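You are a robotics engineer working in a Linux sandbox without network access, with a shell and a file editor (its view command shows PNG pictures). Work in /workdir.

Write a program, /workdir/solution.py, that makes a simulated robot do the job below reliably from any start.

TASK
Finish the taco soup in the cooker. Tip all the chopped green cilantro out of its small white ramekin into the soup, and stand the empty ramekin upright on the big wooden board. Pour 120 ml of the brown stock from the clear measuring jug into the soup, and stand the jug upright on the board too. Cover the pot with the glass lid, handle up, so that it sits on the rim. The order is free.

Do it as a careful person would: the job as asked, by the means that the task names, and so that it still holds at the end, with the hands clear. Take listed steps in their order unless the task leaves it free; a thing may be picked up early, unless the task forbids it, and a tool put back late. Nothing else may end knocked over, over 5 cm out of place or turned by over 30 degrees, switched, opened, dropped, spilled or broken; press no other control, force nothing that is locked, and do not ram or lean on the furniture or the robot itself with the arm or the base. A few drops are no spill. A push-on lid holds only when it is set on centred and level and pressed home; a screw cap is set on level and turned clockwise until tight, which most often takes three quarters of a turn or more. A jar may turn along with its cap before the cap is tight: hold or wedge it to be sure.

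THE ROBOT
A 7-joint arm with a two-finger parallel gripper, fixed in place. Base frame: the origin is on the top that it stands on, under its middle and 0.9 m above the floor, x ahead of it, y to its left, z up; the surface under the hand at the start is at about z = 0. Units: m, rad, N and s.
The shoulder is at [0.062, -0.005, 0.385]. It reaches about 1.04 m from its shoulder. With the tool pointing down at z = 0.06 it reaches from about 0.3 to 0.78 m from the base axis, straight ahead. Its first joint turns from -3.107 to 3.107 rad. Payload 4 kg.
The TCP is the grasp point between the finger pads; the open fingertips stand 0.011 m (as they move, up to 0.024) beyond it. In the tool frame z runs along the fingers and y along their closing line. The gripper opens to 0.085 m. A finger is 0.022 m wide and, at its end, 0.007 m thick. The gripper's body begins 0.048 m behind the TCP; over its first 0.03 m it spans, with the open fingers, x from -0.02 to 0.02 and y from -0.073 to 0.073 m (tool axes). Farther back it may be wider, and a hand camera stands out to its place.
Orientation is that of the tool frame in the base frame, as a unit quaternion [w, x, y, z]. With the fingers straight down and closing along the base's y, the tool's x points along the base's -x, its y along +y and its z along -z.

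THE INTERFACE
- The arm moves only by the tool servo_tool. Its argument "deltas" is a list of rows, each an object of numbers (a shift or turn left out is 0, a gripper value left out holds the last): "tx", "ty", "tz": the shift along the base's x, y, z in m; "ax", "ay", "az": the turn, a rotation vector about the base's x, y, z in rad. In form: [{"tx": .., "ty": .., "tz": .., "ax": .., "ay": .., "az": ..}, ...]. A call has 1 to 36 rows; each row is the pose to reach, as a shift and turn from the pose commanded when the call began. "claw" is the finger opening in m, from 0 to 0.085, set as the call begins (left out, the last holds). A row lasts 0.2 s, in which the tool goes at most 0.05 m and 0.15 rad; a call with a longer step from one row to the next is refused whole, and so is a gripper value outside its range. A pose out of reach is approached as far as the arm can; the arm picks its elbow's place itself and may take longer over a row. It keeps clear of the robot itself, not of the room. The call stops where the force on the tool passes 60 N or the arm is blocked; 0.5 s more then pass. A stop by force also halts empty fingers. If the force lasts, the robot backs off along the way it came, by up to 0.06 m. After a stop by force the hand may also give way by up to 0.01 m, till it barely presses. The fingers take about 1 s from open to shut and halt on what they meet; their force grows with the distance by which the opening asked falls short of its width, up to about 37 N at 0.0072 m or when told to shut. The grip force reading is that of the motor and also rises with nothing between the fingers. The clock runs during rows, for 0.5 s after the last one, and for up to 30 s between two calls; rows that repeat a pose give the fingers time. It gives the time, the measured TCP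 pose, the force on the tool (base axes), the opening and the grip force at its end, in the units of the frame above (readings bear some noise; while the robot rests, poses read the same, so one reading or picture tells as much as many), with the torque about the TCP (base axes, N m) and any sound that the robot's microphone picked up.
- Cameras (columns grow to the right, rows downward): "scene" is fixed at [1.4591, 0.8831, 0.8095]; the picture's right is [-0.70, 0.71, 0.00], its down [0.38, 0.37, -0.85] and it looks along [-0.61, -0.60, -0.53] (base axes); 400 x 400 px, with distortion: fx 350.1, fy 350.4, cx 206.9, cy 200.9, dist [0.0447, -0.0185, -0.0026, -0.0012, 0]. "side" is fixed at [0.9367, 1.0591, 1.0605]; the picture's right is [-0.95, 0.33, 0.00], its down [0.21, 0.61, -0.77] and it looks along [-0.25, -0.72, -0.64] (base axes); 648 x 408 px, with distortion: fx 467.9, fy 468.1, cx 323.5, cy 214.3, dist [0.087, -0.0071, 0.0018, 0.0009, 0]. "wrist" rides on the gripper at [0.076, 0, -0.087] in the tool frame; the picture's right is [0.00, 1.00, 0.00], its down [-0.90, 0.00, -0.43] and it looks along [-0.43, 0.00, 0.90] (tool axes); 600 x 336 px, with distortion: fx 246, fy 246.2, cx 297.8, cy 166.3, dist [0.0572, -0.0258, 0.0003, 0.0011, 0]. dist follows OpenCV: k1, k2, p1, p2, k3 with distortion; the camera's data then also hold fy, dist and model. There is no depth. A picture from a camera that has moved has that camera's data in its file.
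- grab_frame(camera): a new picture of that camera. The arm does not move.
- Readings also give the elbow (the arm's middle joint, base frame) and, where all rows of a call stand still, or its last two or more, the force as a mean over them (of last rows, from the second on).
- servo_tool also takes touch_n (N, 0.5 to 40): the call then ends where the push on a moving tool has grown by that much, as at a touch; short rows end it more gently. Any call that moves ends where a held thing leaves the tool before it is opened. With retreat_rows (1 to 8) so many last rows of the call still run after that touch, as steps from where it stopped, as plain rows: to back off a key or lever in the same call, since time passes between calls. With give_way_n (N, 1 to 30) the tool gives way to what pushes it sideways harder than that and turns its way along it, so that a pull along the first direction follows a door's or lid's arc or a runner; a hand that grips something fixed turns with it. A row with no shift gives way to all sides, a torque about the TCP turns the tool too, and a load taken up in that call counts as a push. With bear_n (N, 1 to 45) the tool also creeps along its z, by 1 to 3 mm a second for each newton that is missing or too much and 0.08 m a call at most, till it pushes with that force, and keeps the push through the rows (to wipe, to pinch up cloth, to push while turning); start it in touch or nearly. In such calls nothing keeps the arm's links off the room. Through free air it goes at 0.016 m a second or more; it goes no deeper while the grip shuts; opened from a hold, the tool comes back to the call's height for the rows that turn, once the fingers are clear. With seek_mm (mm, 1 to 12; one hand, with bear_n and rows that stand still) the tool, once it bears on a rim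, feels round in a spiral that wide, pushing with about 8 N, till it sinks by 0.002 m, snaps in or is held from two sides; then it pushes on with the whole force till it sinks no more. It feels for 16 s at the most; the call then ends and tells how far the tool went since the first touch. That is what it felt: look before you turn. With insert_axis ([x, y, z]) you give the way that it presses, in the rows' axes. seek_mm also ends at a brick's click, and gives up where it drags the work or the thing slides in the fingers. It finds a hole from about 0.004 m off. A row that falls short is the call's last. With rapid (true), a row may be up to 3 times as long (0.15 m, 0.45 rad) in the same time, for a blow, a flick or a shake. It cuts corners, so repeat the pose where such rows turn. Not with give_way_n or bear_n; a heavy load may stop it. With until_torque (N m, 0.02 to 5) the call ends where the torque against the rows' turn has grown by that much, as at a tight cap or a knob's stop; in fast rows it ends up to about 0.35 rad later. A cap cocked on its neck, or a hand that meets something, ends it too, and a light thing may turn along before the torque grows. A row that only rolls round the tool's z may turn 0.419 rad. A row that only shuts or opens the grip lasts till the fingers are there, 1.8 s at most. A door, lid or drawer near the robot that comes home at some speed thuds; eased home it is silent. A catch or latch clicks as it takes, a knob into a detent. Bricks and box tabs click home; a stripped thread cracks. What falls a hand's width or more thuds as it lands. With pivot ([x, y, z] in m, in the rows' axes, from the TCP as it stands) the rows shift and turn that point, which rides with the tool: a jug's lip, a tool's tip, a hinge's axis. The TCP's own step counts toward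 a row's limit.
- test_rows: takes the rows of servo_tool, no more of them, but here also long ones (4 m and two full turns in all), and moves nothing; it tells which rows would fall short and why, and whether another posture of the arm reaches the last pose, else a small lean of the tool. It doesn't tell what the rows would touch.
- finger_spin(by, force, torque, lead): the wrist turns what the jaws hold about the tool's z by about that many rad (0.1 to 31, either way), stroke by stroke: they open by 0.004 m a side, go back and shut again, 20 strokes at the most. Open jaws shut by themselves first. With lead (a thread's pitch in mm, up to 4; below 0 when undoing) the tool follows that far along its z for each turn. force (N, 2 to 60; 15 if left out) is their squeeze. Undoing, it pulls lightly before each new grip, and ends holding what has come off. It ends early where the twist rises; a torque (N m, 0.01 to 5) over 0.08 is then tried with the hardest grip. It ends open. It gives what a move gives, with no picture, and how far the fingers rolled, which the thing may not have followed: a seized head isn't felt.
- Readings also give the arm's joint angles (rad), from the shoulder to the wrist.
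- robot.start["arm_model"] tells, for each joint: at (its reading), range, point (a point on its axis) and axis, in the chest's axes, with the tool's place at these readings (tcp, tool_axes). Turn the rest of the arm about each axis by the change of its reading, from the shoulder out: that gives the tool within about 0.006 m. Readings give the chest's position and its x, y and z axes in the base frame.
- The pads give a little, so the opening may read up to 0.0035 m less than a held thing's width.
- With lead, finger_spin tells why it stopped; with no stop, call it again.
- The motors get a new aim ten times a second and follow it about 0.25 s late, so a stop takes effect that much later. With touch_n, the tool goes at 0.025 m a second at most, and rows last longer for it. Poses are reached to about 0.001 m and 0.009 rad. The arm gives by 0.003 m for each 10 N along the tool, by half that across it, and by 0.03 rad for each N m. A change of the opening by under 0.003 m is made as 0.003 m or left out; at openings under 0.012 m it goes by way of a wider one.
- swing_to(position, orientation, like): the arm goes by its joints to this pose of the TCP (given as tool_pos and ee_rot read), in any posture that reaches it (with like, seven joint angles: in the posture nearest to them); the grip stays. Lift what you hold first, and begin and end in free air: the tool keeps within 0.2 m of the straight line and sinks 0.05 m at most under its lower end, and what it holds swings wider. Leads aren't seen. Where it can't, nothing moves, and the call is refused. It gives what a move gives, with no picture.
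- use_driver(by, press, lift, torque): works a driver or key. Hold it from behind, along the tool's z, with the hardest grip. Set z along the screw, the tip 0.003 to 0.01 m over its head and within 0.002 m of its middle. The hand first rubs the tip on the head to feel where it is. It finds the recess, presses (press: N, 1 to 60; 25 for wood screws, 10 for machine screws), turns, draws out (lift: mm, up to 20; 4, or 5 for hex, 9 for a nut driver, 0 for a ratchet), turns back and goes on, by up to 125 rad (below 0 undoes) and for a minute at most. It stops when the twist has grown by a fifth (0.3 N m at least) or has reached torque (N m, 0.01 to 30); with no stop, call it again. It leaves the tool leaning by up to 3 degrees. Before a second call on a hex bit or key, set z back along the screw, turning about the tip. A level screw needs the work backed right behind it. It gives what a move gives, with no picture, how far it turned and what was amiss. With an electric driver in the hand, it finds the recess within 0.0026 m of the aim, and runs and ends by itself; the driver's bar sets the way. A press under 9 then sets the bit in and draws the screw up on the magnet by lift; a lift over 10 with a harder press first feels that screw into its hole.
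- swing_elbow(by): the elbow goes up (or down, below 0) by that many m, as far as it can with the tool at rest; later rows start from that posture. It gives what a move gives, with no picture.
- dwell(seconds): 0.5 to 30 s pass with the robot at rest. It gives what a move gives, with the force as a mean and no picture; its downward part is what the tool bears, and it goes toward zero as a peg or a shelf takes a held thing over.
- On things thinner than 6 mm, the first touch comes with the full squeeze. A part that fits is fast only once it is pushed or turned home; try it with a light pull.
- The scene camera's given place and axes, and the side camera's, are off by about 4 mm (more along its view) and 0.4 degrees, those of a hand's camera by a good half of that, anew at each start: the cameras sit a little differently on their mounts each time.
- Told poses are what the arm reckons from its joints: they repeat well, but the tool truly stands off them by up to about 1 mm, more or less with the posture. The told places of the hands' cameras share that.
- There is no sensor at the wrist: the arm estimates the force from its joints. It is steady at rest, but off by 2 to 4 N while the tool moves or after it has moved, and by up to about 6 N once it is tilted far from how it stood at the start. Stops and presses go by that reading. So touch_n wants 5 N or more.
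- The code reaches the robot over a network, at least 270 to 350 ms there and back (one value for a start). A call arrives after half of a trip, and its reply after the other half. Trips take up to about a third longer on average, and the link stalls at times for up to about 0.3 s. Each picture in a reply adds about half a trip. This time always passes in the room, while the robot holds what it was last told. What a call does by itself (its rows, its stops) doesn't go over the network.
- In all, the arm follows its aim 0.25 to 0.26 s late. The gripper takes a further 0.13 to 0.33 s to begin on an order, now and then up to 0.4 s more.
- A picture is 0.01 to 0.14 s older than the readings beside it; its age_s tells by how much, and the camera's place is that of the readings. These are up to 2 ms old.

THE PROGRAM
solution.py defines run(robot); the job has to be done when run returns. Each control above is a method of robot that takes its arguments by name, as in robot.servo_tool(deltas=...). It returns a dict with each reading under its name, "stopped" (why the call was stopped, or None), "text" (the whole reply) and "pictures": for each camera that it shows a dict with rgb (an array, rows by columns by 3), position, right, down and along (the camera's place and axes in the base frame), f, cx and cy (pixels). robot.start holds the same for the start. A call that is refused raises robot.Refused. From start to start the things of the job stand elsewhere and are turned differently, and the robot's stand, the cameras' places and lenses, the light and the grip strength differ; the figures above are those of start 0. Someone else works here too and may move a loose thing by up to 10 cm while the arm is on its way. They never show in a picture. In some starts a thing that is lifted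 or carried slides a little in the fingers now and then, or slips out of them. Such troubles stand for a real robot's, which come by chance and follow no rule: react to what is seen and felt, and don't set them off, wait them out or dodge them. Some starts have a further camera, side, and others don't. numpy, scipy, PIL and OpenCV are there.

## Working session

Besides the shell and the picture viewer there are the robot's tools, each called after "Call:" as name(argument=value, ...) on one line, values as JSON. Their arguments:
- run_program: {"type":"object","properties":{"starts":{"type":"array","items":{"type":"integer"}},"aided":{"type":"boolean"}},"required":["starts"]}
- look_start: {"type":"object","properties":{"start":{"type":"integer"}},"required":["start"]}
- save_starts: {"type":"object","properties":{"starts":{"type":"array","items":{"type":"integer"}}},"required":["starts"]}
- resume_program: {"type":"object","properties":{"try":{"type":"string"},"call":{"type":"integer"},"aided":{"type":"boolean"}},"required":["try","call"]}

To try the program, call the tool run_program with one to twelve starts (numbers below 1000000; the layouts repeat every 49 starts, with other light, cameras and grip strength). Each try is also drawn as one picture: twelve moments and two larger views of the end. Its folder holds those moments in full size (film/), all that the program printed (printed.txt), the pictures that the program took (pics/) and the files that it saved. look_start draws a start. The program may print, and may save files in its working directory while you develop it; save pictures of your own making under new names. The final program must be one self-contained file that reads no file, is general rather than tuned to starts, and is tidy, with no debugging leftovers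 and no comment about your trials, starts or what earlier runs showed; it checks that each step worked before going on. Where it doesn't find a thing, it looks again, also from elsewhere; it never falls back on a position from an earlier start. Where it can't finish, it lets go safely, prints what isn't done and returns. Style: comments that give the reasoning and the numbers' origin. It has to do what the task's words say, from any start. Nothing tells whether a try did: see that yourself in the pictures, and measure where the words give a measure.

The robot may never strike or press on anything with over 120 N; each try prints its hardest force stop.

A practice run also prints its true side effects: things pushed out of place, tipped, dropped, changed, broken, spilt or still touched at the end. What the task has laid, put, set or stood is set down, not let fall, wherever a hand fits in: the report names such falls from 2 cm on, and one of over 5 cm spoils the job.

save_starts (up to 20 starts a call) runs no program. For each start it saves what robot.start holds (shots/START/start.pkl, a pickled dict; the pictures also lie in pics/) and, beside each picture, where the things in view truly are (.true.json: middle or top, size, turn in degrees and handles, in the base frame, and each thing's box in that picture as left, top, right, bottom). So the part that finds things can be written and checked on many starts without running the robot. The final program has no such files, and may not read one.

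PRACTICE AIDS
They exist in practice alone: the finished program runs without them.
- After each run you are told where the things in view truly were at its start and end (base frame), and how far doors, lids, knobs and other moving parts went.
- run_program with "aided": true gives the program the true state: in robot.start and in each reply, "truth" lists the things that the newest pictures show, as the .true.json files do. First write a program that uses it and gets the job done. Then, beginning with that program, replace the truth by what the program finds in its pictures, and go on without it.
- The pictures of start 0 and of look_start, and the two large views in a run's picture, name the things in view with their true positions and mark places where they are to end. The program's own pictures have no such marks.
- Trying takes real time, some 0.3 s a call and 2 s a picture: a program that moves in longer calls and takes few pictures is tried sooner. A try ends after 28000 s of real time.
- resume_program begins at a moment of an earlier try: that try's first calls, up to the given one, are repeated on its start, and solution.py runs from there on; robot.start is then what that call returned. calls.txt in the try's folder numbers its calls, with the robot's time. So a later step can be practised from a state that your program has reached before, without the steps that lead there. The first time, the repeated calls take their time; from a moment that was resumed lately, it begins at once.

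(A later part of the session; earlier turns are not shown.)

```bash
cd /workdir && ls -la . src runs && cat src/a_motion.py
```

```text
.:
total 108
drwxr-xr-x  8 agent agent  4096 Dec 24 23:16 .
drwxr-xr-x 22 root  root   4096 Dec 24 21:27 ..
-rw-r--r--  1 agent agent   912 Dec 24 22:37 an1.py
-rw-r--r--  1 agent agent  2376 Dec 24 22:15 cam.py
-rw-r--r--  1 agent agent   375 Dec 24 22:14 dump.py
-rw-r--r--  1 agent agent  2432 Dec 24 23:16 fake.py
-rw-r--r--  1 agent agent   934 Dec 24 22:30 kin.py
-rw-r--r--  1 agent agent   615 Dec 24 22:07 mont.py
drwxr-xr-x  2 agent agent  4096 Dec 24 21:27 pics
drwxr-xr-x  8 agent agent  4096 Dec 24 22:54 runs
-rw-r--r--  1 agent agent   639 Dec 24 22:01 sheet.py
drwxr-xr-x 62 agent agent  4096 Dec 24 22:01 shots
-rw-r--r--  1 agent agent 37303 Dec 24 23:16 solution.py
drwxr-xr-x  2 agent agent  4096 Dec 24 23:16 src
drwxr-xr-x  3 agent agent  4096 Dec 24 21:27 start0
-rw-r--r--  1 agent agent   638 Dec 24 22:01 tab.py
drwxr-xr-x  2 agent agent  4096 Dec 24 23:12 v

runs:
total 32
drwxr-xr-x 8 agent agent 4096 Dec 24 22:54 .
drwxr-xr-x 8 agent agent 4096 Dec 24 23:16 ..
drwxr-xr-x 4 agent agent 4096 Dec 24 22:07 004_start9
drwxr-xr-x 4 agent agent 4096 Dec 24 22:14 005_start21
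drwxr-xr-x 4 agent agent 4096 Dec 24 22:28 006_start9
drwxr-xr-x 4 agent agent 4096 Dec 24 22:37 007_start9
drwxr-xr-x 4 agent agent 4096 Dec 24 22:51 008_start9
drwxr-xr-x 4 agent agent 4096 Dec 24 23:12 009_start9

src:
total 72
drwxr-xr-x 2 agent agent  4096 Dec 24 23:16 .
drwxr-xr-x 8 agent agent  4096 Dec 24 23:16 ..
-rw-r--r-- 1 agent agent 15695 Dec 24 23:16 a_motion.py
-rw-r--r-- 1 agent agent 17587 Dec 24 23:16 c_job.py
-rw-r--r-- 1 agent agent  2948 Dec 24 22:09 dev0.py
-rw-r--r-- 1 agent agent   704 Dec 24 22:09 t1.py
-rw-r--r-- 1 agent agent  1580 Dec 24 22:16 t2.py
-rw-r--r-- 1 agent agent  1402 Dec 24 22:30 t3.py
-rw-r--r-- 1 agent agent  4757 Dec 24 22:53 t4.py
-rw-r--r-- 1 agent agent  4021 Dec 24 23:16 truth_stub.py
import cv2
import numpy as np
from scipy import ndimage
from scipy.optimize import least_squares
from scipy.spatial.transform import Rotation

UP = np.array([0.0, 0.0, 1.0])
rad = np.radians


class Trouble(Exception):
    """A step did not work out; the text says what was seen or felt."""


# ------------------------------------------------------------------ geometry
# All of these work on one value or on whole arrays of them.

def norm(v):
    return np.linalg.norm(v, axis=-1)


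def unit(v):
    return v / np.maximum(norm(v), 1e-9)[..., None]


def vec(*parts):
    return np.stack(np.broadcast_arrays(*parts), -1).astype(float)


def heading(angle):
    return vec(np.cos(angle), np.sin(angle), 0.0)


def bearing(v):
    return np.arctan2(v[..., 1], v[..., 0])


def wrap(angle, period=2 * np.pi):
    return (angle + period / 2) % period - period / 2


def turn(v):
    """Rotation matrices of rotation vectors."""
    v = np.array(v, float)
    return Rotation.from_rotvec(v.reshape(-1, 3)).as_matrix().reshape(v.shape + (3,))


def turn_of(R):
    """Rotation vectors of rotation matrices."""
    m = R - flip(R)
    axis = vec(m[..., 2, 1], m[..., 0, 2], m[..., 1, 0])
    angle = np.arctan2(norm(axis), np.trace(R, axis1=-2, axis2=-1) - 1)
    return unit(axis) * angle[..., None]


def spin(angle):
    return turn(vec(0.0, 0.0, angle))


def flip(R):
    return np.swapaxes(R, -1, -2)


def apply(R, v):
    return (R @ np.asarray(v, float)[..., None])[..., 0]


def tool_axes(along, closing):
    return np.stack([np.cross(closing, along), closing, along], -1)


def grid(*axes):
    """Every combination of the given values, one flat array for each axis."""
    return [a.ravel() for a in np.meshgrid(*axes, indexing="ij")]


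# ------------------------------------------------------- the arm and the room

SHOULDER = np.array([0.062, -0.005, 0.385])
TCP_TO_WRIST = 0.31      # from the arm model
CLEAR_Z = 0.24           # 4 cm over the cooker, the tallest thing on the counter

# The hand as balls (x, y, z, radius in the tool frame), with the jaws about 3 cm
# open: finger tips, knuckles, body, wrist, camera, sensor bar and cable box.
HAND = np.array([
    [0, 0.018, 0.008, 0.014], [0, -0.018, 0.008, 0.014],
    [0, 0.026, -0.03, 0.022], [0, -0.026, -0.03, 0.022],
    [0, 0.040, -0.062, 0.025], [0, -0.040, -0.062, 0.025],
    [0, 0, -0.10, 0.045], [0, 0, -0.15, 0.045], [0, 0, -0.20, 0.045],
    [0, 0, -0.25, 0.045], [0, 0, -0.31, 0.055], [0.078, 0, -0.099, 0.03],
    [0.055, 0.025, -0.153, 0.027], [0.055, -0.025, -0.153, 0.027],
    [-0.04, 0, -0.103, 0.027]])


class Block:
    """An upright block with rounded vertical edges; a cylinder is one too."""

    def __init__(self, xy, yaw, half, corner, z_range):
        self.xy, self.yaw, self.corner = np.array(xy[:2]), yaw, corner
        self.half, self.z_range = np.array(half), z_range

    def flat_gap(self, P):
        dx, dy = P[..., 0] - self.xy[0], P[..., 1] - self.xy[1]
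        c, s = np.cos(self.yaw), np.sin(self.yaw)
        a = abs(c * dx + s * dy) - self.half[0] + self.corner
        b = abs(c * dy - s * dx) - self.half[1] + self.corner
        return corner_gap(a, b) - self.corner

    def gap(self, P):
        low, high = self.z_range
        return corner_gap(self.flat_gap(P), np.maximum(low - P[..., 2], P[..., 2] - high))


def corner_gap(a, b):
    return np.hypot(np.maximum(a, 0), np.maximum(b, 0)) + np.minimum(np.maximum(a, b), 0)


def post(xy, radius, top):
    return Block(xy, 0.0, (radius, radius), radius, (-1.0, top))


# The robot's own fixed parts, measured in the fixed cameras' pictures.
PLATE = Block((0.012, 0.037), 0.0, (0.112, 0.178), 0.0, (0.06, 0.105))
POLE = post((-0.055, 0.172), 0.035, 0.95)
COLUMN = post(SHOULDER, 0.06, 0.44)
COUNTER = Block((0, 0), 0.0, (9, 9), 0.0, (-1.0, 0.0))


class Arm:
    """Kinematics for many postures at once, to foresee what the servo will do."""

    def __init__(self, start):
        model, chest = start["arm_model"], np.array(start["chest position"])
        self.at = np.array(model["at"])
        self.low, self.high = np.array(model["range"]).T
        points = np.vstack([model["point"], model["tcp"]]) + chest
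        self.root, self.links = points[0], np.diff(points, axis=0)
        self.axes = unit(np.array(model["axis"]))
        self.tool = np.array(model["tool_axes"]).T
        self.cross = np.cross(np.eye(3), self.axes[:, None, :])

    def forward(self, Q):
        """The seven joints' points and the TCP, the joints' axes, the tool's axes."""
        a = (Q - self.at)[:, :, None, None]
        turns = np.eye(3) + np.sin(a) * self.cross + (1 - np.cos(a)) * (self.cross @ self.cross)
        points, axes, R = np.empty((len(Q), 8, 3)), np.empty((len(Q), 7, 3)), np.eye(3)
        points[:, 0] = self.root
        for j in range(7):
            R = R @ turns[:, j]
            axes[:, j] = R @ self.axes[j]
            points[:, j + 1] = points[:, j] + R @ self.links[j]
        return points, axes, R @ self.tool

    def step(self, Q, p, R, damping):
        """The smallest joint change toward a pose, which is how the servo moves too."""
        points, axes, now = self.forward(Q)
        J = np.concatenate([np.cross(axes, points[:, 7:] - points[:, :7]), axes], 2)
        miss = np.concatenate([p - points[:, 7], turn_of(R @ flip(now))], 1)
        dq = apply(J, np.linalg.solve(flip(J) @ J + damping * np.eye(6), miss[..., None])[..., 0])
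        return Q + dq / np.maximum(1, abs(dq).max(1, keepdims=True) / 0.5)

    def postures(self, p, R):
        """Six postures a pose (elbow left, up, right; wrist either way): pose index, angles."""
        index, side = grid(np.arange(len(p)), [-0.7, 0.0, 0.7])
        p, R = p[index], R[index]
        azimuth = bearing(p - TCP_TO_WRIST * R[:, :, 2] - SHOULDER)
        Q = vec(azimuth + 0.8 * side, 0.6, side, 1.5, 0.0, 1.0, 0.0)
        for damping in [1e-2] * 6 + [1e-4] * 10:
            Q = self.step(Q, p, R, damping)
        other = Q * [1, 1, 1, 1, 1, -1, 1] + [0, 0, 0, 0, np.pi, 0, np.pi]
        return np.tile(index, 2), wrap(np.vstack([Q, other]))

    def track(self, Q, P, R, blocks, load=None):
        """Follow paths P, R (path, step, ...) from postures Q with an optional load
        (balls in the tool frame, for each path). Gives the last postures and each path's
        ease: 1 with room to spare everywhere, 0 or less where it cannot be gone."""
        Q, ease = Q.copy(), np.ones(len(Q))
        for k in range(P.shape[1]):
            i = np.flatnonzero(ease > 0)
            if not len(i):
                break
            q = self.step(self.step(Q[i], P[i, k], R[i, k], 1e-4), P[i, k], R[i, k], 1e-5)
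            points, _, now = self.forward(q)
            miss = norm(points[:, 7] - P[i, k]) + 0.2 * norm(turn_of(R[i, k] @ flip(now)))
            spare = np.minimum(q - self.low, self.high - q).min(1)
            gap = self.gap(points, now, blocks, None if load is None else load[i])
            # A joint that has to race is near a singular posture, where forecasts fail.
            race = abs(q - Q[i]).max(1)
            ease[i] = np.min([ease[i], (spare - 0.08) / 0.35, gap / 0.035,
                              (0.6 - race) / 0.35, 2 - miss / 0.002], 0)
            Q[i] = q
        return Q, ease

    @staticmethod
    def gap(points, R, blocks, load):
        """The least distance of the arm, the hand and its load from the blocks and itself."""
        balls = np.broadcast_to(HAND, (len(R),) + HAND.shape)
        if load is not None:
            balls = np.concatenate([balls, load], 1)
        centres, radii = points[:, 7:] + balls[..., :3] @ flip(R), balls[..., 3]
        shoulder, elbow, wrist = points[:, 1:2], points[:, 3:4], points[:, 5:6]
        share = np.array([0.4, 0.7, 1.0])[:, None]
        upper, fore = shoulder + share * (elbow - shoulder), wrist + share * (elbow - wrist)
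        links = np.concatenate([upper, fore], 1)
        gaps = [(b.gap(centres) - radii).min(1) for b in blocks + [PLATE, POLE, COLUMN]]
        gaps += [b.gap(links).min(1) - 0.055 for b in blocks + [POLE, COUNTER]]
        gaps += [(norm(centres - upper[:, j:j + 1]) - radii).min(1) - 0.06 for j in range(3)]
        # The finger tips work close over the counter by design; the rest must not.
        gaps.append((centres[:, 2:len(HAND), 2] - HAND[2:, 3]).min(1))
        return np.min(gaps, 0)


# ------------------------------------------------------------ paths and plans
# A "state" is x, y, z, yaw, tilt of a carried thing: its reference point (the lip that
# pours, or the lid's middle), the heading of its x axis and how far it tips that way.

def lerp(a, b, count):
    share = np.linspace(0, 1, count + 1)[1:, None]
    return a[..., None, :] + share * (b - a)[..., None, :]


def polar(states):
    d = states[..., :2] - SHOULDER[:2]
    return np.concatenate([vec(norm(d), bearing(d)), states[..., 2:]], -1)


def between(a, b, around=False, fine=1.0):
    """States from a to b, some 4 cm or 8 degrees apart; around the shoulder if asked."""
    span = np.maximum(norm((b - a)[..., :3]) / 0.04, abs(b - a)[..., 3:].max(-1) / 0.14)
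    count = int(np.ceil(max(np.max(span) * fine, 1)))
    if not around:
        return lerp(a, b, count)
    s = lerp(polar(a), polar(b), count)
    xy = SHOULDER[:2] + s[..., :1] * heading(s[..., 1])[..., :2]
    return np.concatenate([xy, s[..., 2:]], -1)


def attitude(states):
    return spin(states[..., 3]) @ turn(vec(0.0, states[..., 4], 0.0))


def tool_pose(states, grip_p, grip_R):
    """The TCP's pose for a thing's state, with the grip given in the thing's frame."""
    R = attitude(states)
    return states[..., :3] + apply(R, grip_p), R @ grip_R


def within_reach(states, grip_p, grip_R):
    """The states, drawn in toward the shoulder where the wrist would be over 0.70 m from
    it (the stretched arm makes 0.735 m)."""
    p, R = tool_pose(states, grip_p, grip_R)
    wrist = p - TCP_TO_WRIST * R[..., 2] - SHOULDER
    excess = norm(wrist[..., :2]) - np.sqrt(np.maximum(0.70 ** 2 - wrist[..., 2] ** 2, 0))
    states = states.copy()
    states[..., :2] -= np.maximum(excess, 0)[..., None] * unit(wrist[..., :2])
    return states


def at_height(states, z):
    states = np.array(states, float)
    states[..., 2] = z
    return states


class Plans:
    """Rival plans, one row each in a set of named arrays. Every plan has a grip (grip_p,
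    grip_R), a load, a state, a posture Q, its ease so far and a cost."""

    def __init__(self, arm, **columns):
        self.arm, self.columns = arm, columns

    def __getattr__(self, name):
        return self.columns[name]

    def __len__(self):
        return len(self.cost)

    def take(self, index):
        return Plans(self.arm, **{k: v[index] for k, v in self.columns.items()})

    def branch(self, count):
        """Each plan count times over, and the number of each copy."""
        index, option = grid(np.arange(len(self)), np.arange(count))
        return self.take(index), option

    def note(self, **columns):
        return Plans(self.arm, **{**self.columns, **columns})

    def go(self, goal, blocks, around=False, loaded=True):
        """Move on to the goal states and keep the plans that get there."""
        path = between(self.state, goal, around)
        P, R = tool_pose(path, self.grip_p[:, None], self.grip_R[:, None])
        Q, ease = self.arm.track(self.Q, P, R, blocks, self.load if loaded else None)
        plans = self.note(Q=Q, state=goal, ease=np.minimum(self.ease, ease),
                          cost=self.cost + 0.02 * norm(Q - self.Q))
        if not (ease > 0).any():
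            raise Trouble("no clear way within the arm's reach")
        return plans.take(ease > 0)

    def go_to(self, column, blocks, **options):
        return self.go(self.columns[column], blocks, **options)

    def best(self, count):
        return self.take(np.argsort(self.cost + 3 * (1 - self.ease) ** 2)[:count])


# ------------------------------------------------------------------ the robot

class Hand:
    """The robot's calls, with absolute poses and a check that each move arrived."""

    def __init__(self, robot):
        self.robot, self.arm = robot, Arm(robot.start)
        self.read(robot.start)
        self.p, self.R = self.seen_p, self.seen_R

    def read(self, reply):
        w, x, y, z = reply["ee_rot"]
        self.seen_p = np.array(reply["tool_pos"])
        self.seen_R = Rotation.from_quat([x, y, z, w]).as_matrix()
        self.q, self.width = np.array(reply["joint angles"]), reply["width"]
        self.reply = reply

    def rows(self, P, R):
        deltas = np.concatenate([P - self.p, turn_of(R @ self.R.T)], 1)
        return [dict(zip(("tx", "ty", "tz", "ax", "ay", "az"), map(float, d))) for d in deltas]

    def follow(self, P, R, speed=0.04, spin_speed=0.12, **options):
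        """Go through the poses at up to speed (m) and spin_speed (rad) a row, easing in and
        out of each call so that nothing sloshes. True unless a touch_n ended it early."""
        P, R = np.vstack([[self.p], P]), np.vstack([[self.R], R])
        turns = turn_of(R[1:] @ flip(R[:-1]))
        legs = np.maximum(norm(np.diff(P, axis=0)) / speed, norm(turns) / spin_speed)
        clock = np.r_[0, np.cumsum(legs + 1e-6)]
        # Rows are turns from the call's first pose, so a call stays well under half a turn.
        calls = int(max(np.ceil(clock[-1] / 30), np.ceil(norm(turns).sum() / 2.6), 1))
        length = clock[-1] / calls
        count = int(np.ceil(length)) + (3 if length > 1 else 0)
        pace = np.minimum(np.minimum(np.arange(1, count + 1), np.arange(count, 0, -1)), 4)
        while pace.max() / pace.sum() * length > 1.001:
            pace = np.insert(pace, len(pace) // 2, 4)
        for call in range(calls):
            t = (call + np.cumsum(pace) / pace.sum()) * length
            i = np.clip(np.searchsorted(clock, t) - 1, 0, len(legs) - 1)
            share = ((t - clock[i]) / (clock[i + 1] - clock[i]))[:, None]
            p, r = P[i] + share * (P[i + 1] - P[i]), turn(share * turns[i]) @ R[i]
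            self.read(self.robot.servo_tool(deltas=self.rows(p, r), **options))
            if not self.arrived(p[-1], r[-1]):
                if "touch_n" in options and self.reply["stopped"]:
                    return False
                raise Trouble(f"the arm fell short ({self.reply['stopped'] or 'out of reach'})")
        return True

    def arrived(self, p, R):
        """A call that falls short leaves the robot aiming at where it got to."""
        there = (not self.reply["stopped"] and norm(self.seen_p - p) < 0.012
                 and norm(turn_of(R @ self.seen_R.T)) < 0.06)
        self.p, self.R = (p, R) if there else (self.seen_p, self.seen_R)
        return there

    def move(self, p, R=None, **options):
        return self.follow([p], [self.R if R is None else R], **options)

    def swing(self, p, R, q):
        x, y, z, w = Rotation.from_matrix(R).as_quat()
        try:
            self.read(self.robot.swing_to(position=p.tolist(), orientation=[w, x, y, z],
                                          like=q.tolist()))
        except self.robot.Refused:
            return False
        if not self.arrived(p, R):
            raise Trouble(f"a swing fell short ({self.reply['stopped']})")
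        return True

    def jaws(self, opening):
        """Set the jaws; six rows cover their delay and their travel."""
        self.read(self.robot.servo_tool(deltas=[{"tz": 0.0}] * 6, claw=opening))

    def look(self, camera="wrist"):
        return self.robot.grab_frame(camera=camera)["pictures"][camera]

    def wait(self, seconds):
        self.read(self.robot.dwell(seconds=seconds))
```

```bash
cd /workdir && cat src/c_job.py && cat src/truth_stub.py && cat fake.py
```

```text
# -------------------------------------------------------------------- grips

CAMERA_P = np.array([0.076, 0.0, -0.087])
CAMERA_R = np.array([[0, -0.9031, -0.4295], [1, 0, 0], [0, -0.4295, 0.9031]])
TIP = 0.024              # how far the shut fingers stand out beyond the TCP
FINGER = 0.011           # half a finger's width
SWING_Z = 0.45           # swings sink by 5 cm and turn the hand: start and end them high
STANDOFF = 0.06          # the last look is taken this far short of the grip


class Vessel:
    """A round, open thing that is too wide for the jaws and is pinched by its wall."""

    def __init__(self, height, wall, lip, foot, bite, widths):
        self.height, self.wall, self.lip, self.foot = height, wall, lip, foot
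        self.bite, self.widths = bite, widths
        ring = heading(np.arange(10) * np.pi / 5)
        self.balls = np.vstack([np.c_[ring * (r - 0.006) + [-lip, 0, z], np.full(10, 0.008)]
                                for r, z in ((wall, -0.008), (foot, 0.008 - height))])

    def grips(self, around, lean):
        """Pinches at an angle around the rim from the lip, the tool leaning along the wall
        with its camera on top. The part of the pads below the rim is centred on the wall's
        tangent point, and kept short so that the curved wall clears the knuckles."""
        out = heading(around)
        ahead = np.cross(UP, out) * np.where(lean < 0, -1, 1)[:, None]
        c, s = np.cos(lean)[:, None], abs(np.sin(lean))[:, None]
        along = ahead * s - UP * c
        p = (out * self.wall - [self.lip, 0, 0] - ahead * s * (TIP - self.bite) / 2
             - UP * (self.bite * c - FINGER * s))
        return p, tool_axes(along, np.cross(ahead, UP))

    def standing(self, foot, yaw):
        lip = foot + self.lip * heading(yaw) + self.height * UP
        return vec(*np.moveaxis(lip, -1, 0), yaw, 0.0)

    def tipped(self, over, tilt, extra=0.0):
        """The state at a tilt, with the foot's low edge kept at the clear height."""
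        drop = self.height * np.cos(tilt) + (self.lip - self.foot) * np.sin(tilt)
        state = at_height(over, CLEAR_Z + extra + max(drop, 0.04))
        state[..., 4] = tilt
        return state


JUG = Vessel(height=0.145, wall=0.058, lip=0.071, foot=0.047, bite=0.0175, widths=(0.0025, 0.013))
RAMEKIN = Vessel(height=0.046, wall=0.0415, lip=0.042, foot=0.04, bite=0.005, widths=(0.004, 0.016))
JUG_HANDLE_BALLS = np.array([[-0.166, 0, z, 0.012] for z in (-0.02, -0.06, -0.105)])
LID_BAR_Z = 0.073
LID_WIDTHS = (0.009, 0.022)
SEAT_Z = 0.193
BOARD_Z = 0.032
HERB_TILT = rad(140)


def oval(a, b, power, count=96):
    t = (np.arange(count) + 0.5) * 2 * np.pi / count
    r = (abs(np.cos(t)) ** power + abs(np.sin(t)) ** power) ** (-1 / power)
    return vec(a * r * np.cos(t), b * r * np.sin(t), 0.0)


LID_BALLS = np.c_[oval(0.152, 0.12, 3.0, 20) + 0.008 * UP, np.full(20, 0.008)]


def lid_grips(toward, lean):
    """Grips across the middle of the bar, the tool leaning any way with its camera on top.
    Leaning across the bar, the grip is shallower so that the lower finger clears the glass."""
    along = heading(toward) * np.sin(lean)[:, None] - UP * np.cos(lean)[:, None]
    closing = unit(np.cross(along, [1.0, 0, 0]))
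    R = tool_axes(along, closing)
    R = R * np.where((R[:, :, 0] * heading(toward)).sum(1) < 0, -1, 1)[:, None, None] ** [1, 1, 0]
    return LID_BAR_Z * UP - along * 0.012 * abs(closing[:, 2:]), R


def camera_grips(elevation, distance):
    """Tool poses, in a frame at the point looked at, that aim the camera at it along +x."""
    c, s = np.cos(elevation), np.sin(elevation)
    along = vec(c, 0.0, -s)
    R = np.stack([vec(0 * c, -1.0, 0.0), vec(-s, 0.0, -c), along], -1) @ CAMERA_R.T
    return -along * np.asarray(distance)[..., None] - apply(R, CAMERA_P), R


# ---------------------------------------------------------------------- the job

class Cook:
    def __init__(self, robot):
        self.hand = Hand(robot)
        self.things = {}

    # .................................................................. planning

    def blocks(self, *but):
        """What stands about, as blocks, except for the named things."""
        found = []
        for name, thing in self.things.items():
            if name in but:
                continue
            p, yaw = thing.foot, thing.yaw
            if name == "pot":      # body, side handles, control panel with its dial
                found += [Block(p, yaw, (0.195, 0.165), 0.11, (-1, 0.2)),
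                          Block(p, yaw, (0.228, 0.06), 0.02, (0.12, 0.2)),
                          Block(p, yaw, (0.09, 0.195), 0.02, (-1, 0.14))]
            elif name == "jug":
                found += [post(p, 0.068, p[2] + 0.145),
                          post(p - 0.085 * heading(yaw), 0.02, p[2] + 0.145)]
            elif name == "ramekin":
                found.append(post(p, 0.045, p[2] + 0.046))
            elif name == "lid":
                found += [Block(p, yaw, (0.16, 0.129), 0.09, (-1, p[2] + 0.03)),
                          Block(p, yaw, (0.058, 0.012), 0.01, (-1, p[2] + 0.081))]
        return found

    def start_plans(self, goal, grip, blocks, cost, balls=np.zeros((0, 4)), **columns):
        """Plans that begin with a swing to high above their goal, in each posture there."""
        grip_p, grip_R = grip
        tcp_z = tool_pose(goal, *grip)[0][:, 2]
        high = within_reach(at_height(goal, goal[:, 2] + np.maximum(SWING_Z - tcp_z, 0)), *grip)
        load = np.concatenate([(balls[:, :3] - grip_p[:, None]) @ grip_R,
                               np.tile(balls[:, 3:], (len(goal), 1, 1))], 2)
        index, Q = self.hand.arm.postures(*tool_pose(high, *grip))
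        plans = Plans(self.hand.arm, grip_p=grip_p, grip_R=grip_R, load=load, state=high,
                      high=high, cost=cost, ease=np.ones(len(goal)), **columns).take(index)
        plans = plans.note(Q=Q, first=Q, cost=plans.cost + 0.03 * norm(Q - self.hand.q))
        return plans.go(plans.high, blocks, loaded=False)

    def plan_pick(self, name, low, grip, cost, balls, back, carry_z, **columns):
        """Come in from the standoff, grip, lift. back is the way from the grip to the standoff."""
        blocks = self.blocks(name)
        near = low + np.c_[back, np.zeros((len(low), 2))]
        top = within_reach(at_height(near, carry_z), *grip)
        plans = self.start_plans(top, grip, self.blocks(), cost, balls, low=low, near=near, top=top, **columns)
        plans = plans.go(plans.top, blocks, loaded=False).go_to("near", blocks, loaded=False)
        return plans.go_to("low", blocks, loaded=False)

    def plan_lift(self, plans, name, carry_z):
        """Straight up off the counter, then to the carrying height. A lid that reaches in
        under the robot's plate is first drawn out from there, 15 mm over the counter."""
        blocks = self.blocks(name)
        off = plans.state + [0, 0, 0.015, 0, 0]
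        out = off + [0, 0, STANDOFF, 0, 0]
        if name == "lid":
            rim = LID_BALLS[:, :3] @ attitude(off[0]).T + off[0, :3]
            away = unit(off[0, :2] - np.clip(off[0, :2], *(PLATE.xy + [-PLATE.half, PLATE.half])))
            shift = next((d for d in np.arange(0, 0.2, 0.01)
                          if PLATE.flat_gap(rim[:, :2] + d * away).min() > 0.04), 0.2)
            out = off + np.r_[shift * away, 0, 0, 0]
        up = within_reach(at_height(out, carry_z), plans.grip_p, plans.grip_R)
        plans = plans.note(off=off, out=out, up=up).go(off, blocks, loaded=False)
        return plans.go_to("out", blocks, loaded=False).go_to("up", blocks, loaded=False)

    def plan_tip(self, plans, name, vessel, tilt, extra):
        """Carry the lip over the soup, heading any way, and tip."""
        blocks, pot = self.blocks(name), self.things["pot"].foot
        plans, option = plans.branch(15)
        yaw = plans.state[:, 3] + rad(30) * (option - 7)
        over = vec(pot[0], pot[1], CLEAR_Z + vessel.height + extra, yaw, 0.0)
        plans = plans.note(over=over, cost=plans.cost + 0.05 * abs(yaw - plans.state[:, 3]))
        plans = upright = plans.go(over, blocks, around=True)
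        plans = plans.note(upright=plans.Q)
        for share in (0.25, 0.5, 0.75, 1.0):
            plans = plans.go(vessel.tipped(plans.over, share * tilt, extra), blocks)
        return plans.note(Q=plans.upright, state=plans.over)

    def plan_stand(self, plans, name, vessel):
        """Carry it to a free place on the board, turned any way, and lower it."""
        blocks = self.blocks(name)
        spots, crowding = self.free_spots(name)
        plans, option = plans.branch(len(spots) * 9)
        spot, twist = option // 9, rad(45) * (option % 9 - 4)
        down = vessel.standing(spots[spot], plans.state[:, 3] + twist)
        above = within_reach(at_height(down, CLEAR_Z + vessel.height), plans.grip_p, plans.grip_R)
        plans = plans.note(down=down, above=above, cost=plans.cost + crowding[spot] + 0.05 * abs(twist))
        plans = plans.go(above, blocks, around=True)
        plans = plans.go(plans.down + [0, 0, STANDOFF, 0, 0], blocks)
        return plans.go_to("down", blocks)

    def plan_cover(self, plans):
        """Carry the lid over the pot, either end first, and lower it to the seat."""
        pot = self.things["pot"]
        plans, option = plans.branch(3)
        twist = wrap(pot.yaw - plans.state[:, 3], np.pi) + np.pi * (option - 1)
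        down = vec(pot.foot[0], pot.foot[1], SEAT_Z, plans.state[:, 3] + twist, 0.0)
        plans = plans.note(down=down, above=at_height(down, CLEAR_Z + 0.01), cost=plans.cost + 0.05 * abs(twist))
        plans = plans.go_to("above", self.blocks("lid"), around=True)
        return plans.go_to("down", self.blocks("lid"), loaded=False)

    # .................................................................... moving

    def rise(self):
        """Take the empty hand up to where it may swing."""
        hand = self.hand
        here = np.r_[hand.p, 0, 0]
        if hand.p[2] < SWING_Z - 0.01:
            hand.move(within_reach(at_height(here, SWING_Z), np.zeros(3), hand.R)[:3])

    def enter(self, plans):
        """Swing to the start of the best plan that the robot accepts, and take that plan on."""
        self.rise()
        plans = plans.best(8)
        for i in range(len(plans)):
            plan = plans.take([i])
            self.grip, self.state = (plan.grip_p[0], plan.grip_R[0]), plan.high[0]
            if self.hand.swing(*tool_pose(self.state, *self.grip), plan.first[0]):
                return plan
        raise Trouble("the arm finds no way to the starting posture")

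    def carry(self, *goals, around=False, **options):
        """Move the gripped thing (or its stand-in, with the hand empty) through the goals."""
        ends = [self.state, *goals]
        path = np.vstack([between(a, b, around, fine=2) for a, b in zip(ends, ends[1:])])
        self.state = goals[-1]
        return self.hand.follow(*tool_pose(path, *self.grip), **options)

    def resume(self, plan):
        """The plan, taken up from the posture that the arm really has."""
        return plan.note(Q=self.hand.q[None], state=self.state[None], ease=np.ones(1), cost=np.zeros(1))

    def look_at(self, target, elevations, distance, yaws=None):
        """Aim the camera at a point from the first elevation that the arm can manage."""
        if yaws is None:
            yaws = bearing(target - SHOULDER) + rad(np.arange(-180, 180, 30))
        yaw, rank = grid(yaws, np.arange(len(elevations)))
        goal = vec(*target, yaw, 0.0)
        grip = camera_grips(rad(np.array(elevations))[rank], distance)
        plans = self.start_plans(goal, grip, self.blocks(), 0.3 * rank, goal=goal)
        plan = self.enter(plans.go_to("goal", self.blocks(), loaded=False))
        self.carry(plan.goal[0])
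        return self.snap()

    # ..................................................................... steps

    def take(self, name, plans, opening, widths):
        """Go in along the best plan, look once more at the standoff, grip and lift a little."""
        plan = self.enter(plans)
        self.carry(plan.top[0], plan.near[0], claw=opening)
        low = plan.low[0] + self.last_look(name)
        self.carry(low + plan.near[0] - plan.low[0])
        if not self.carry(low, speed=0.01, touch_n=12):
            raise Trouble(f"the fingers met the {name} on the way in")
        self.hand.jaws(0.0)
        self.widths = widths
        self.check_hold(name, "shut")
        return plan

    def lift(self, name, plan, carry_z):
        plan = self.plan_lift(self.resume(plan), name, carry_z)
        self.carry(plan.off[0], speed=0.006)
        self.check_hold(name, "off")
        self.carry(plan.out[0], speed=0.02)
        self.check_hold(name, "out")
        self.carry(plan.up[0], speed=0.03)
        self.check_hold(name, "up")
        return plan

    def lower_and_release(self, name, down, opening, back):
        """Lower till the thing bears, open, and draw the hand back."""
        self.carry(down + [0, 0, 0.02, 0, 0], speed=0.025)
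        self.check_hold(name, "low")
        self.carry(down - [0, 0, 0.004, 0, 0], speed=0.004, touch_n=8)
        self.hand.jaws(opening)
        self.hand.move(self.hand.p + back, speed=0.02)

    def stand_on_board(self, name, vessel, plan):
        plan = self.plan_stand(self.resume(plan), name, vessel).best(1)
        down = plan.down[0]
        self.carry(plan.above[0], around=True, speed=0.03)
        self.check_hold(name, "above")
        self.carry(down + [0, 0, STANDOFF, 0, 0], speed=0.03)
        self.lower_and_release(name, down, 0.03, STANDOFF * UP)
        foot = down[:3] - vessel.lip * heading(down[3]) - vessel.height * UP
        self.things[name] = self.things[name]._replace(foot=foot, yaw=down[3])

    def pick_vessel(self, name, vessel, yaws, arounds, leans, tilt, extra, balls):
        thing = self.things[name]
        yaw, around, lean = grid(yaws, rad(arounds), rad(leans))
        low, carry_z = vessel.standing(thing.foot, yaw), CLEAR_Z + vessel.height
        back = np.tile(STANDOFF * UP, (len(low), 1))
        plans = self.plan_pick(name, low, vessel.grips(around, lean), 0.3 * lean ** 2, balls, back, carry_z,
                               around=around, lean=lean)
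        plans = self.plan_lift(plans, name, carry_z).best(400)
        plans = self.plan_tip(plans, name, vessel, tilt, extra).best(24)
        plans = self.plan_stand(plans, name, vessel)
        self.tell(name, plans)
        plan = self.take(name, plans, 0.03, vessel.widths)
        return self.lift(name, plan, carry_z)

    def pour_stock(self):
        self.study("jug")
        jug = self.things["jug"]
        arounds = np.outer([-1, 1], np.arange(60, 151, 15)).ravel()
        leans = [-52, -42, -30, -15, -1, 1, 15, 30, 42, 52]
        plan = self.pick_vessel("jug", JUG, [jug.yaw], arounds, leans, rad(78), 0.0, np.vstack([JUG.balls, JUG_HANDLE_BALLS]))
        plan = self.plan_tip(self.resume(plan), "jug", JUG, rad(78), 0.0).best(1)
        over = plan.over[0]
        self.carry(over, around=True, speed=0.03)
        self.check_hold("jug", "over")
        tilt = rad(66)
        self.carry(*[JUG.tipped(over, t) for t in np.linspace(0, tilt - rad(12), 5)[1:]], spin_speed=0.07)
        self.carry(JUG.tipped(over, tilt), spin_speed=0.015)
        self.hand.wait(3)
        self.check_hold("jug", "tipped")
        self.carry(*[JUG.tipped(over, t) for t in np.linspace(tilt, 0, 6)[1:]], spin_speed=0.07)
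        self.check_hold("jug", "upright")
        self.stand_on_board("jug", JUG, plan)
        self.study("jug")

    def tip_cilantro(self):
        self.study("ramekin")
        plan = self.pick_vessel("ramekin", RAMEKIN, rad(np.arange(0, 360, 30)), [-150, -120, -90, 90, 120, 150], [-52, -40, -25, 25, 40, 52],
                                HERB_TILT, 0.02, RAMEKIN.balls)
        plan = self.plan_tip(self.resume(plan), "ramekin", RAMEKIN, HERB_TILT, 0.02).best(1)
        over = plan.over[0]
        self.carry(over, around=True)
        self.check_hold("ramekin", "over")
        self.carry(*[RAMEKIN.tipped(over, t, 0.02) for t in np.linspace(0, HERB_TILT, 7)[1:]], spin_speed=0.07)
        self.hand.wait(3)
        self.check_hold("ramekin", "tipped")
        self.carry(*[RAMEKIN.tipped(over, t, 0.02) for t in np.linspace(HERB_TILT, 0, 7)[1:]])
        self.check_hold("ramekin", "upright")
        self.stand_on_board("ramekin", RAMEKIN, plan)
        self.study("ramekin")

    def cover_pot(self):
        self.study("lid")
        lid = self.things["lid"]
        toward, lean = grid(rad(np.arange(7.5, 360, 15)), rad([1, 15, 28, 38, 46, 54]))
        grip = lid_grips(toward, lean)
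        low = np.tile(np.r_[lid.foot, lid.yaw, 0], (len(lean), 1))
        back = -STANDOFF * apply(spin(lid.yaw), grip[1][:, :, 2])
        cost = 0.3 * lean ** 2 + 1.5 * grip[1][:, 2, 1] ** 2
        plans = self.plan_pick("lid", low, grip, cost, LID_BALLS, back, CLEAR_Z + 0.01, around=toward, lean=lean)
        plans = self.plan_cover(self.plan_lift(plans, "lid", CLEAR_Z + 0.01))
        self.tell("lid", plans)
        plan = self.lift("lid", self.take("lid", plans, 0.034, LID_WIDTHS), CLEAR_Z + 0.01)
        plan = self.plan_cover(self.resume(plan)).best(1)
        self.carry(plan.above[0], around=True, speed=0.03)
        self.check_hold("lid", "above")
        self.lower_and_release("lid", plan.down[0], 0.034, -STANDOFF * self.hand.R[:, 2])
        self.things["lid"] = lid._replace(foot=plan.down[0, :3], yaw=plan.down[0, 3])
        self.study("lid")

import pickle,time,collections
np.set_printoptions(precision=3,suppress=True,linewidth=170)
Thing=collections.namedtuple('Thing','foot yaw')
NAMES={'pot':'cooker pot','jug':'measuring jug','ramekin':'cilantro ramekin','lid':'glass lid','board':'wooden board'}
def from_truth(name,t):
    a=rad(t['yaw']); c=np.array([*t['centre'][:2],t['foot_top_z'][0]])
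    if name=='jug': return Thing(c-0.0155*heading(a),a+np.pi)
    if name=='pot': c[2]=0
    return Thing(c,a)
class TCook(Cook):
    def __init__(s,robot):
        super().__init__(robot); s.robot=robot; s.T={t['name']:t for t in robot.start['truth']}; s.meta=[]; s.tag='survey'
        for n,k in NAMES.items(): s.things[n]=from_truth(n,s.T[k])
    def snap(s,tag=None):
        if not hasattr(s.robot,'fake'):
            g=s.robot.grab_frame(camera='wrist')
            for t in g['truth']: s.T[t['name']]=t
            s.meta.append(dict(tag=tag or s.tag,truth={n:s.T[k] for n,k in NAMES.items()},p=s.hand.seen_p,R=s.hand.seen_R,width=s.hand.width,time=s.hand.reply['time'],cam=g['pictures']['wrist']['position']))
            pickle.dump(s.meta,open('meta.pkl','wb'))
    def survey(s):
        for a in rad([-70,-25,20,65]):
            s.look_at(SHOULDER*[1,1,0]+0.55*heading(a),[80],0.73,[a])
    def study(s,name):
        s.tag=name; t=s.things[name]
        if name=='jug':
            s.look_at(t.foot+0.06*UP,[88,76,65],0.31); s.things[name]=from_truth(name,s.T[NAMES[name]]); t=s.things[name]
            s.look_at(t.foot+0.06*UP,[45,55],0.27)
        elif name=='ramekin': s.look_at(t.foot+0.04*UP,[85,72,60],0.3)
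        elif name=='lid': s.look_at(t.foot+0.03*UP,[85,72,60],0.35)
        elif name=='pot': s.look_at(t.foot+0.19*UP,[85,72,60],0.38)
        elif name=='board': s.look_at(t.foot,[85,72,60],0.55)
        s.things[name]=from_truth(name,s.T[NAMES[name]])
    def last_look(s,name):
        s.snap('last '+name); old=s.things[name]; new=s.things[name]=from_truth(name,s.T[NAMES[name]]); d=new.foot-old.foot
        if norm(d)>0.004 or abs(wrap(new.yaw-old.yaw))>0.06: raise Trouble('moved %s %s'%(name,d))
        return np.r_[d,0,0]
    def check_hold(s,name,tag):
        if hasattr(s.robot,'fake'): return
        if tag in('shut','off','over','tipped','upright','above','low'): s.snap(tag+' '+name)
        for t in s.hand.reply['truth']: s.T[t['name']]=t
        t=s.T[NAMES[name]]; R=s.hand.seen_R@s.grip[1].T
        rel=(np.array(t['centre'])-s.hand.seen_p)@R*1000
        if tag=='shut': s.rel0=rel
        print('  %-8s t%5.1f w %.4f f %.0f'%(tag,s.hand.reply['time'],s.hand.width,s.hand.reply['finger_force']),np.round(rel-s.rel0),'tilt',t['tilt'],'z',t['foot_top_z'][0],s.hand.reply.get('sound',''))
        if not s.widths[0]<s.hand.width<s.widths[1]: raise Trouble('lost '+name+s.hand.reply['text'])
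    def tell(s,name,plans):
        p=plans.best(1); print(name,len(plans),'ease %.2f cost %.2f'%(p.ease[0],p.cost[0]),'around %.0f lean %.0f'%(np.degrees(p.around[0]),np.degrees(p.lean[0])),p.down[0,:2])
    def free_spots(s,name):
        b=s.things['board']; x,y=grid(np.arange(-0.24,0.25,0.04),np.arange(-0.18,0.19,0.04)); L=vec(x,y,0)
        r=0.05
        gap=np.min([0.29-abs(x),0.2225-abs(y),Block((0.01,-0.12),0,(0.11,0.085),0.05,0).flat_gap(L),Block((0.213,-0.058),1.15,(0.076,0.016),0.01,0).flat_gap(L),np.hypot(x+0.23,y-0.15)-0.03],0)-r
        P=b.foot*[1,1,0]+L@spin(b.yaw).T+BOARD_Z*UP
        for k in s.blocks(name)+[PLATE]: gap=np.minimum(gap,k.flat_gap(P)-r-0.03)
        cost=15*np.maximum(0.04-gap,0)+2*abs(norm(P-SHOULDER*[1,1,0])-0.55); ok=np.flatnonzero(gap>0.01); ok=ok[np.argsort(cost[ok])][:24:2]
        return P[ok],cost[ok]-cost[ok].min()
def run(robot):
    c=TCook(robot); c.survey(); c.study('pot'); c.study('board')
    for f in (c.pour_stock,c.tip_cilantro,c.cover_pot):
        for k in range(3):
            try: f(); break
            except Trouble as e:
                print('TROUBLE',e); c.hand.jaws(0.04); c.hand.move(c.hand.p+0.06*UP)
    c.rise(); open('done','w').write('x')
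# offline kinematic stand-in for the robot
import pickle,json,glob,sys,time,numpy as np,runpy
from scipy.spatial.transform import Rotation as Rot
class Fake:
    fake=True
    class Refused(Exception): pass
    def __init__(s,n,M):
        s.M=M; s.start=pickle.load(open(f'shots/{n}/start.pkl','rb')); s.start['truth']=json.load(open(f'shots/{n}/pics/000_scene.true.json'))['things']
        s.arm=M['Arm'](s.start); s.q=np.array(s.start['joint angles'])[None]; s.w=0.085; s.t=0; s.worst=9
    def pose(s):
        P,_,R=s.arm.forward(s.q); return P[0,7],R[0]
    def rep(s):
        p,R=s.pose(); x,y,z,w=Rot.from_matrix(R).as_quat()
        return {'tool_pos':p,'ee_rot':[w,x,y,z],'joint angles':s.q[0],'width':s.w,'stopped':None,'time':s.t,'text':''}
    def servo_tool(s,deltas,claw=None,**k):
        assert 1<=len(deltas)<=36,len(deltas)
        p,R=s.pose(); lp,lR=p,R
        for d in deltas:
            v=np.array([d.get(a,0) for a in('tx','ty','tz','ax','ay','az')]); pp,RR=p+v[:3],Rot.from_rotvec(v[3:]).as_matrix()@R
            assert np.linalg.norm(pp-lp)<0.05 and Rot.from_matrix(RR@lR.T).magnitude()<0.15
            lp,lR=pp,RR
            for i in range(3): s.q=np.clip(s.arm.step(s.q,pp[None],RR[None],1e-4),s.arm.low,s.arm.high)
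            s.worst=min(s.worst,np.minimum(s.q-s.arm.low,s.arm.high-s.q).min())
        s.t+=0.2*len(deltas)+0.8
        if claw is not None: s.w=max(claw,0.01)
        return s.rep()
    def swing_to(s,position,orientation,like):
        s.q=np.array(like)[None]; s.t+=5; return s.rep()
    def dwell(s,seconds): s.t+=seconds; return s.rep()
if __name__=='__main__':
    M=runpy.run_path('solution.py')
    class C(M['TCook']):
        def study(s,name):
            keep=s.things[name]; s.T[M['NAMES'][name]]={'centre':keep.foot+(0.0155*M['heading'](keep.yaw-np.pi) if name=='jug' else 0),'yaw':np.degrees(keep.yaw-(np.pi if name=='jug' else 0)),'foot_top_z':[keep.foot[2],0]}
            super().study(name)
    for n in map(int,sys.argv[1:]):
        r=Fake(n,M); c=C(r); t0=time.time(); print('==',n)
        for f in (c.survey,lambda:c.study('pot'),lambda:c.study('board'),c.pour_stock,c.tip_cilantro,c.cover_pot):
            try: f()
            except M['Trouble'] as e:
                import traceback; print('FAIL',e,[(x.name,x.lineno) for x in traceback.extract_tb(e.__traceback__)][1:])
        print('   cpu %.1f robot %.0f worst %.2f'%(time.time()-t0,r.t,r.worst))
```

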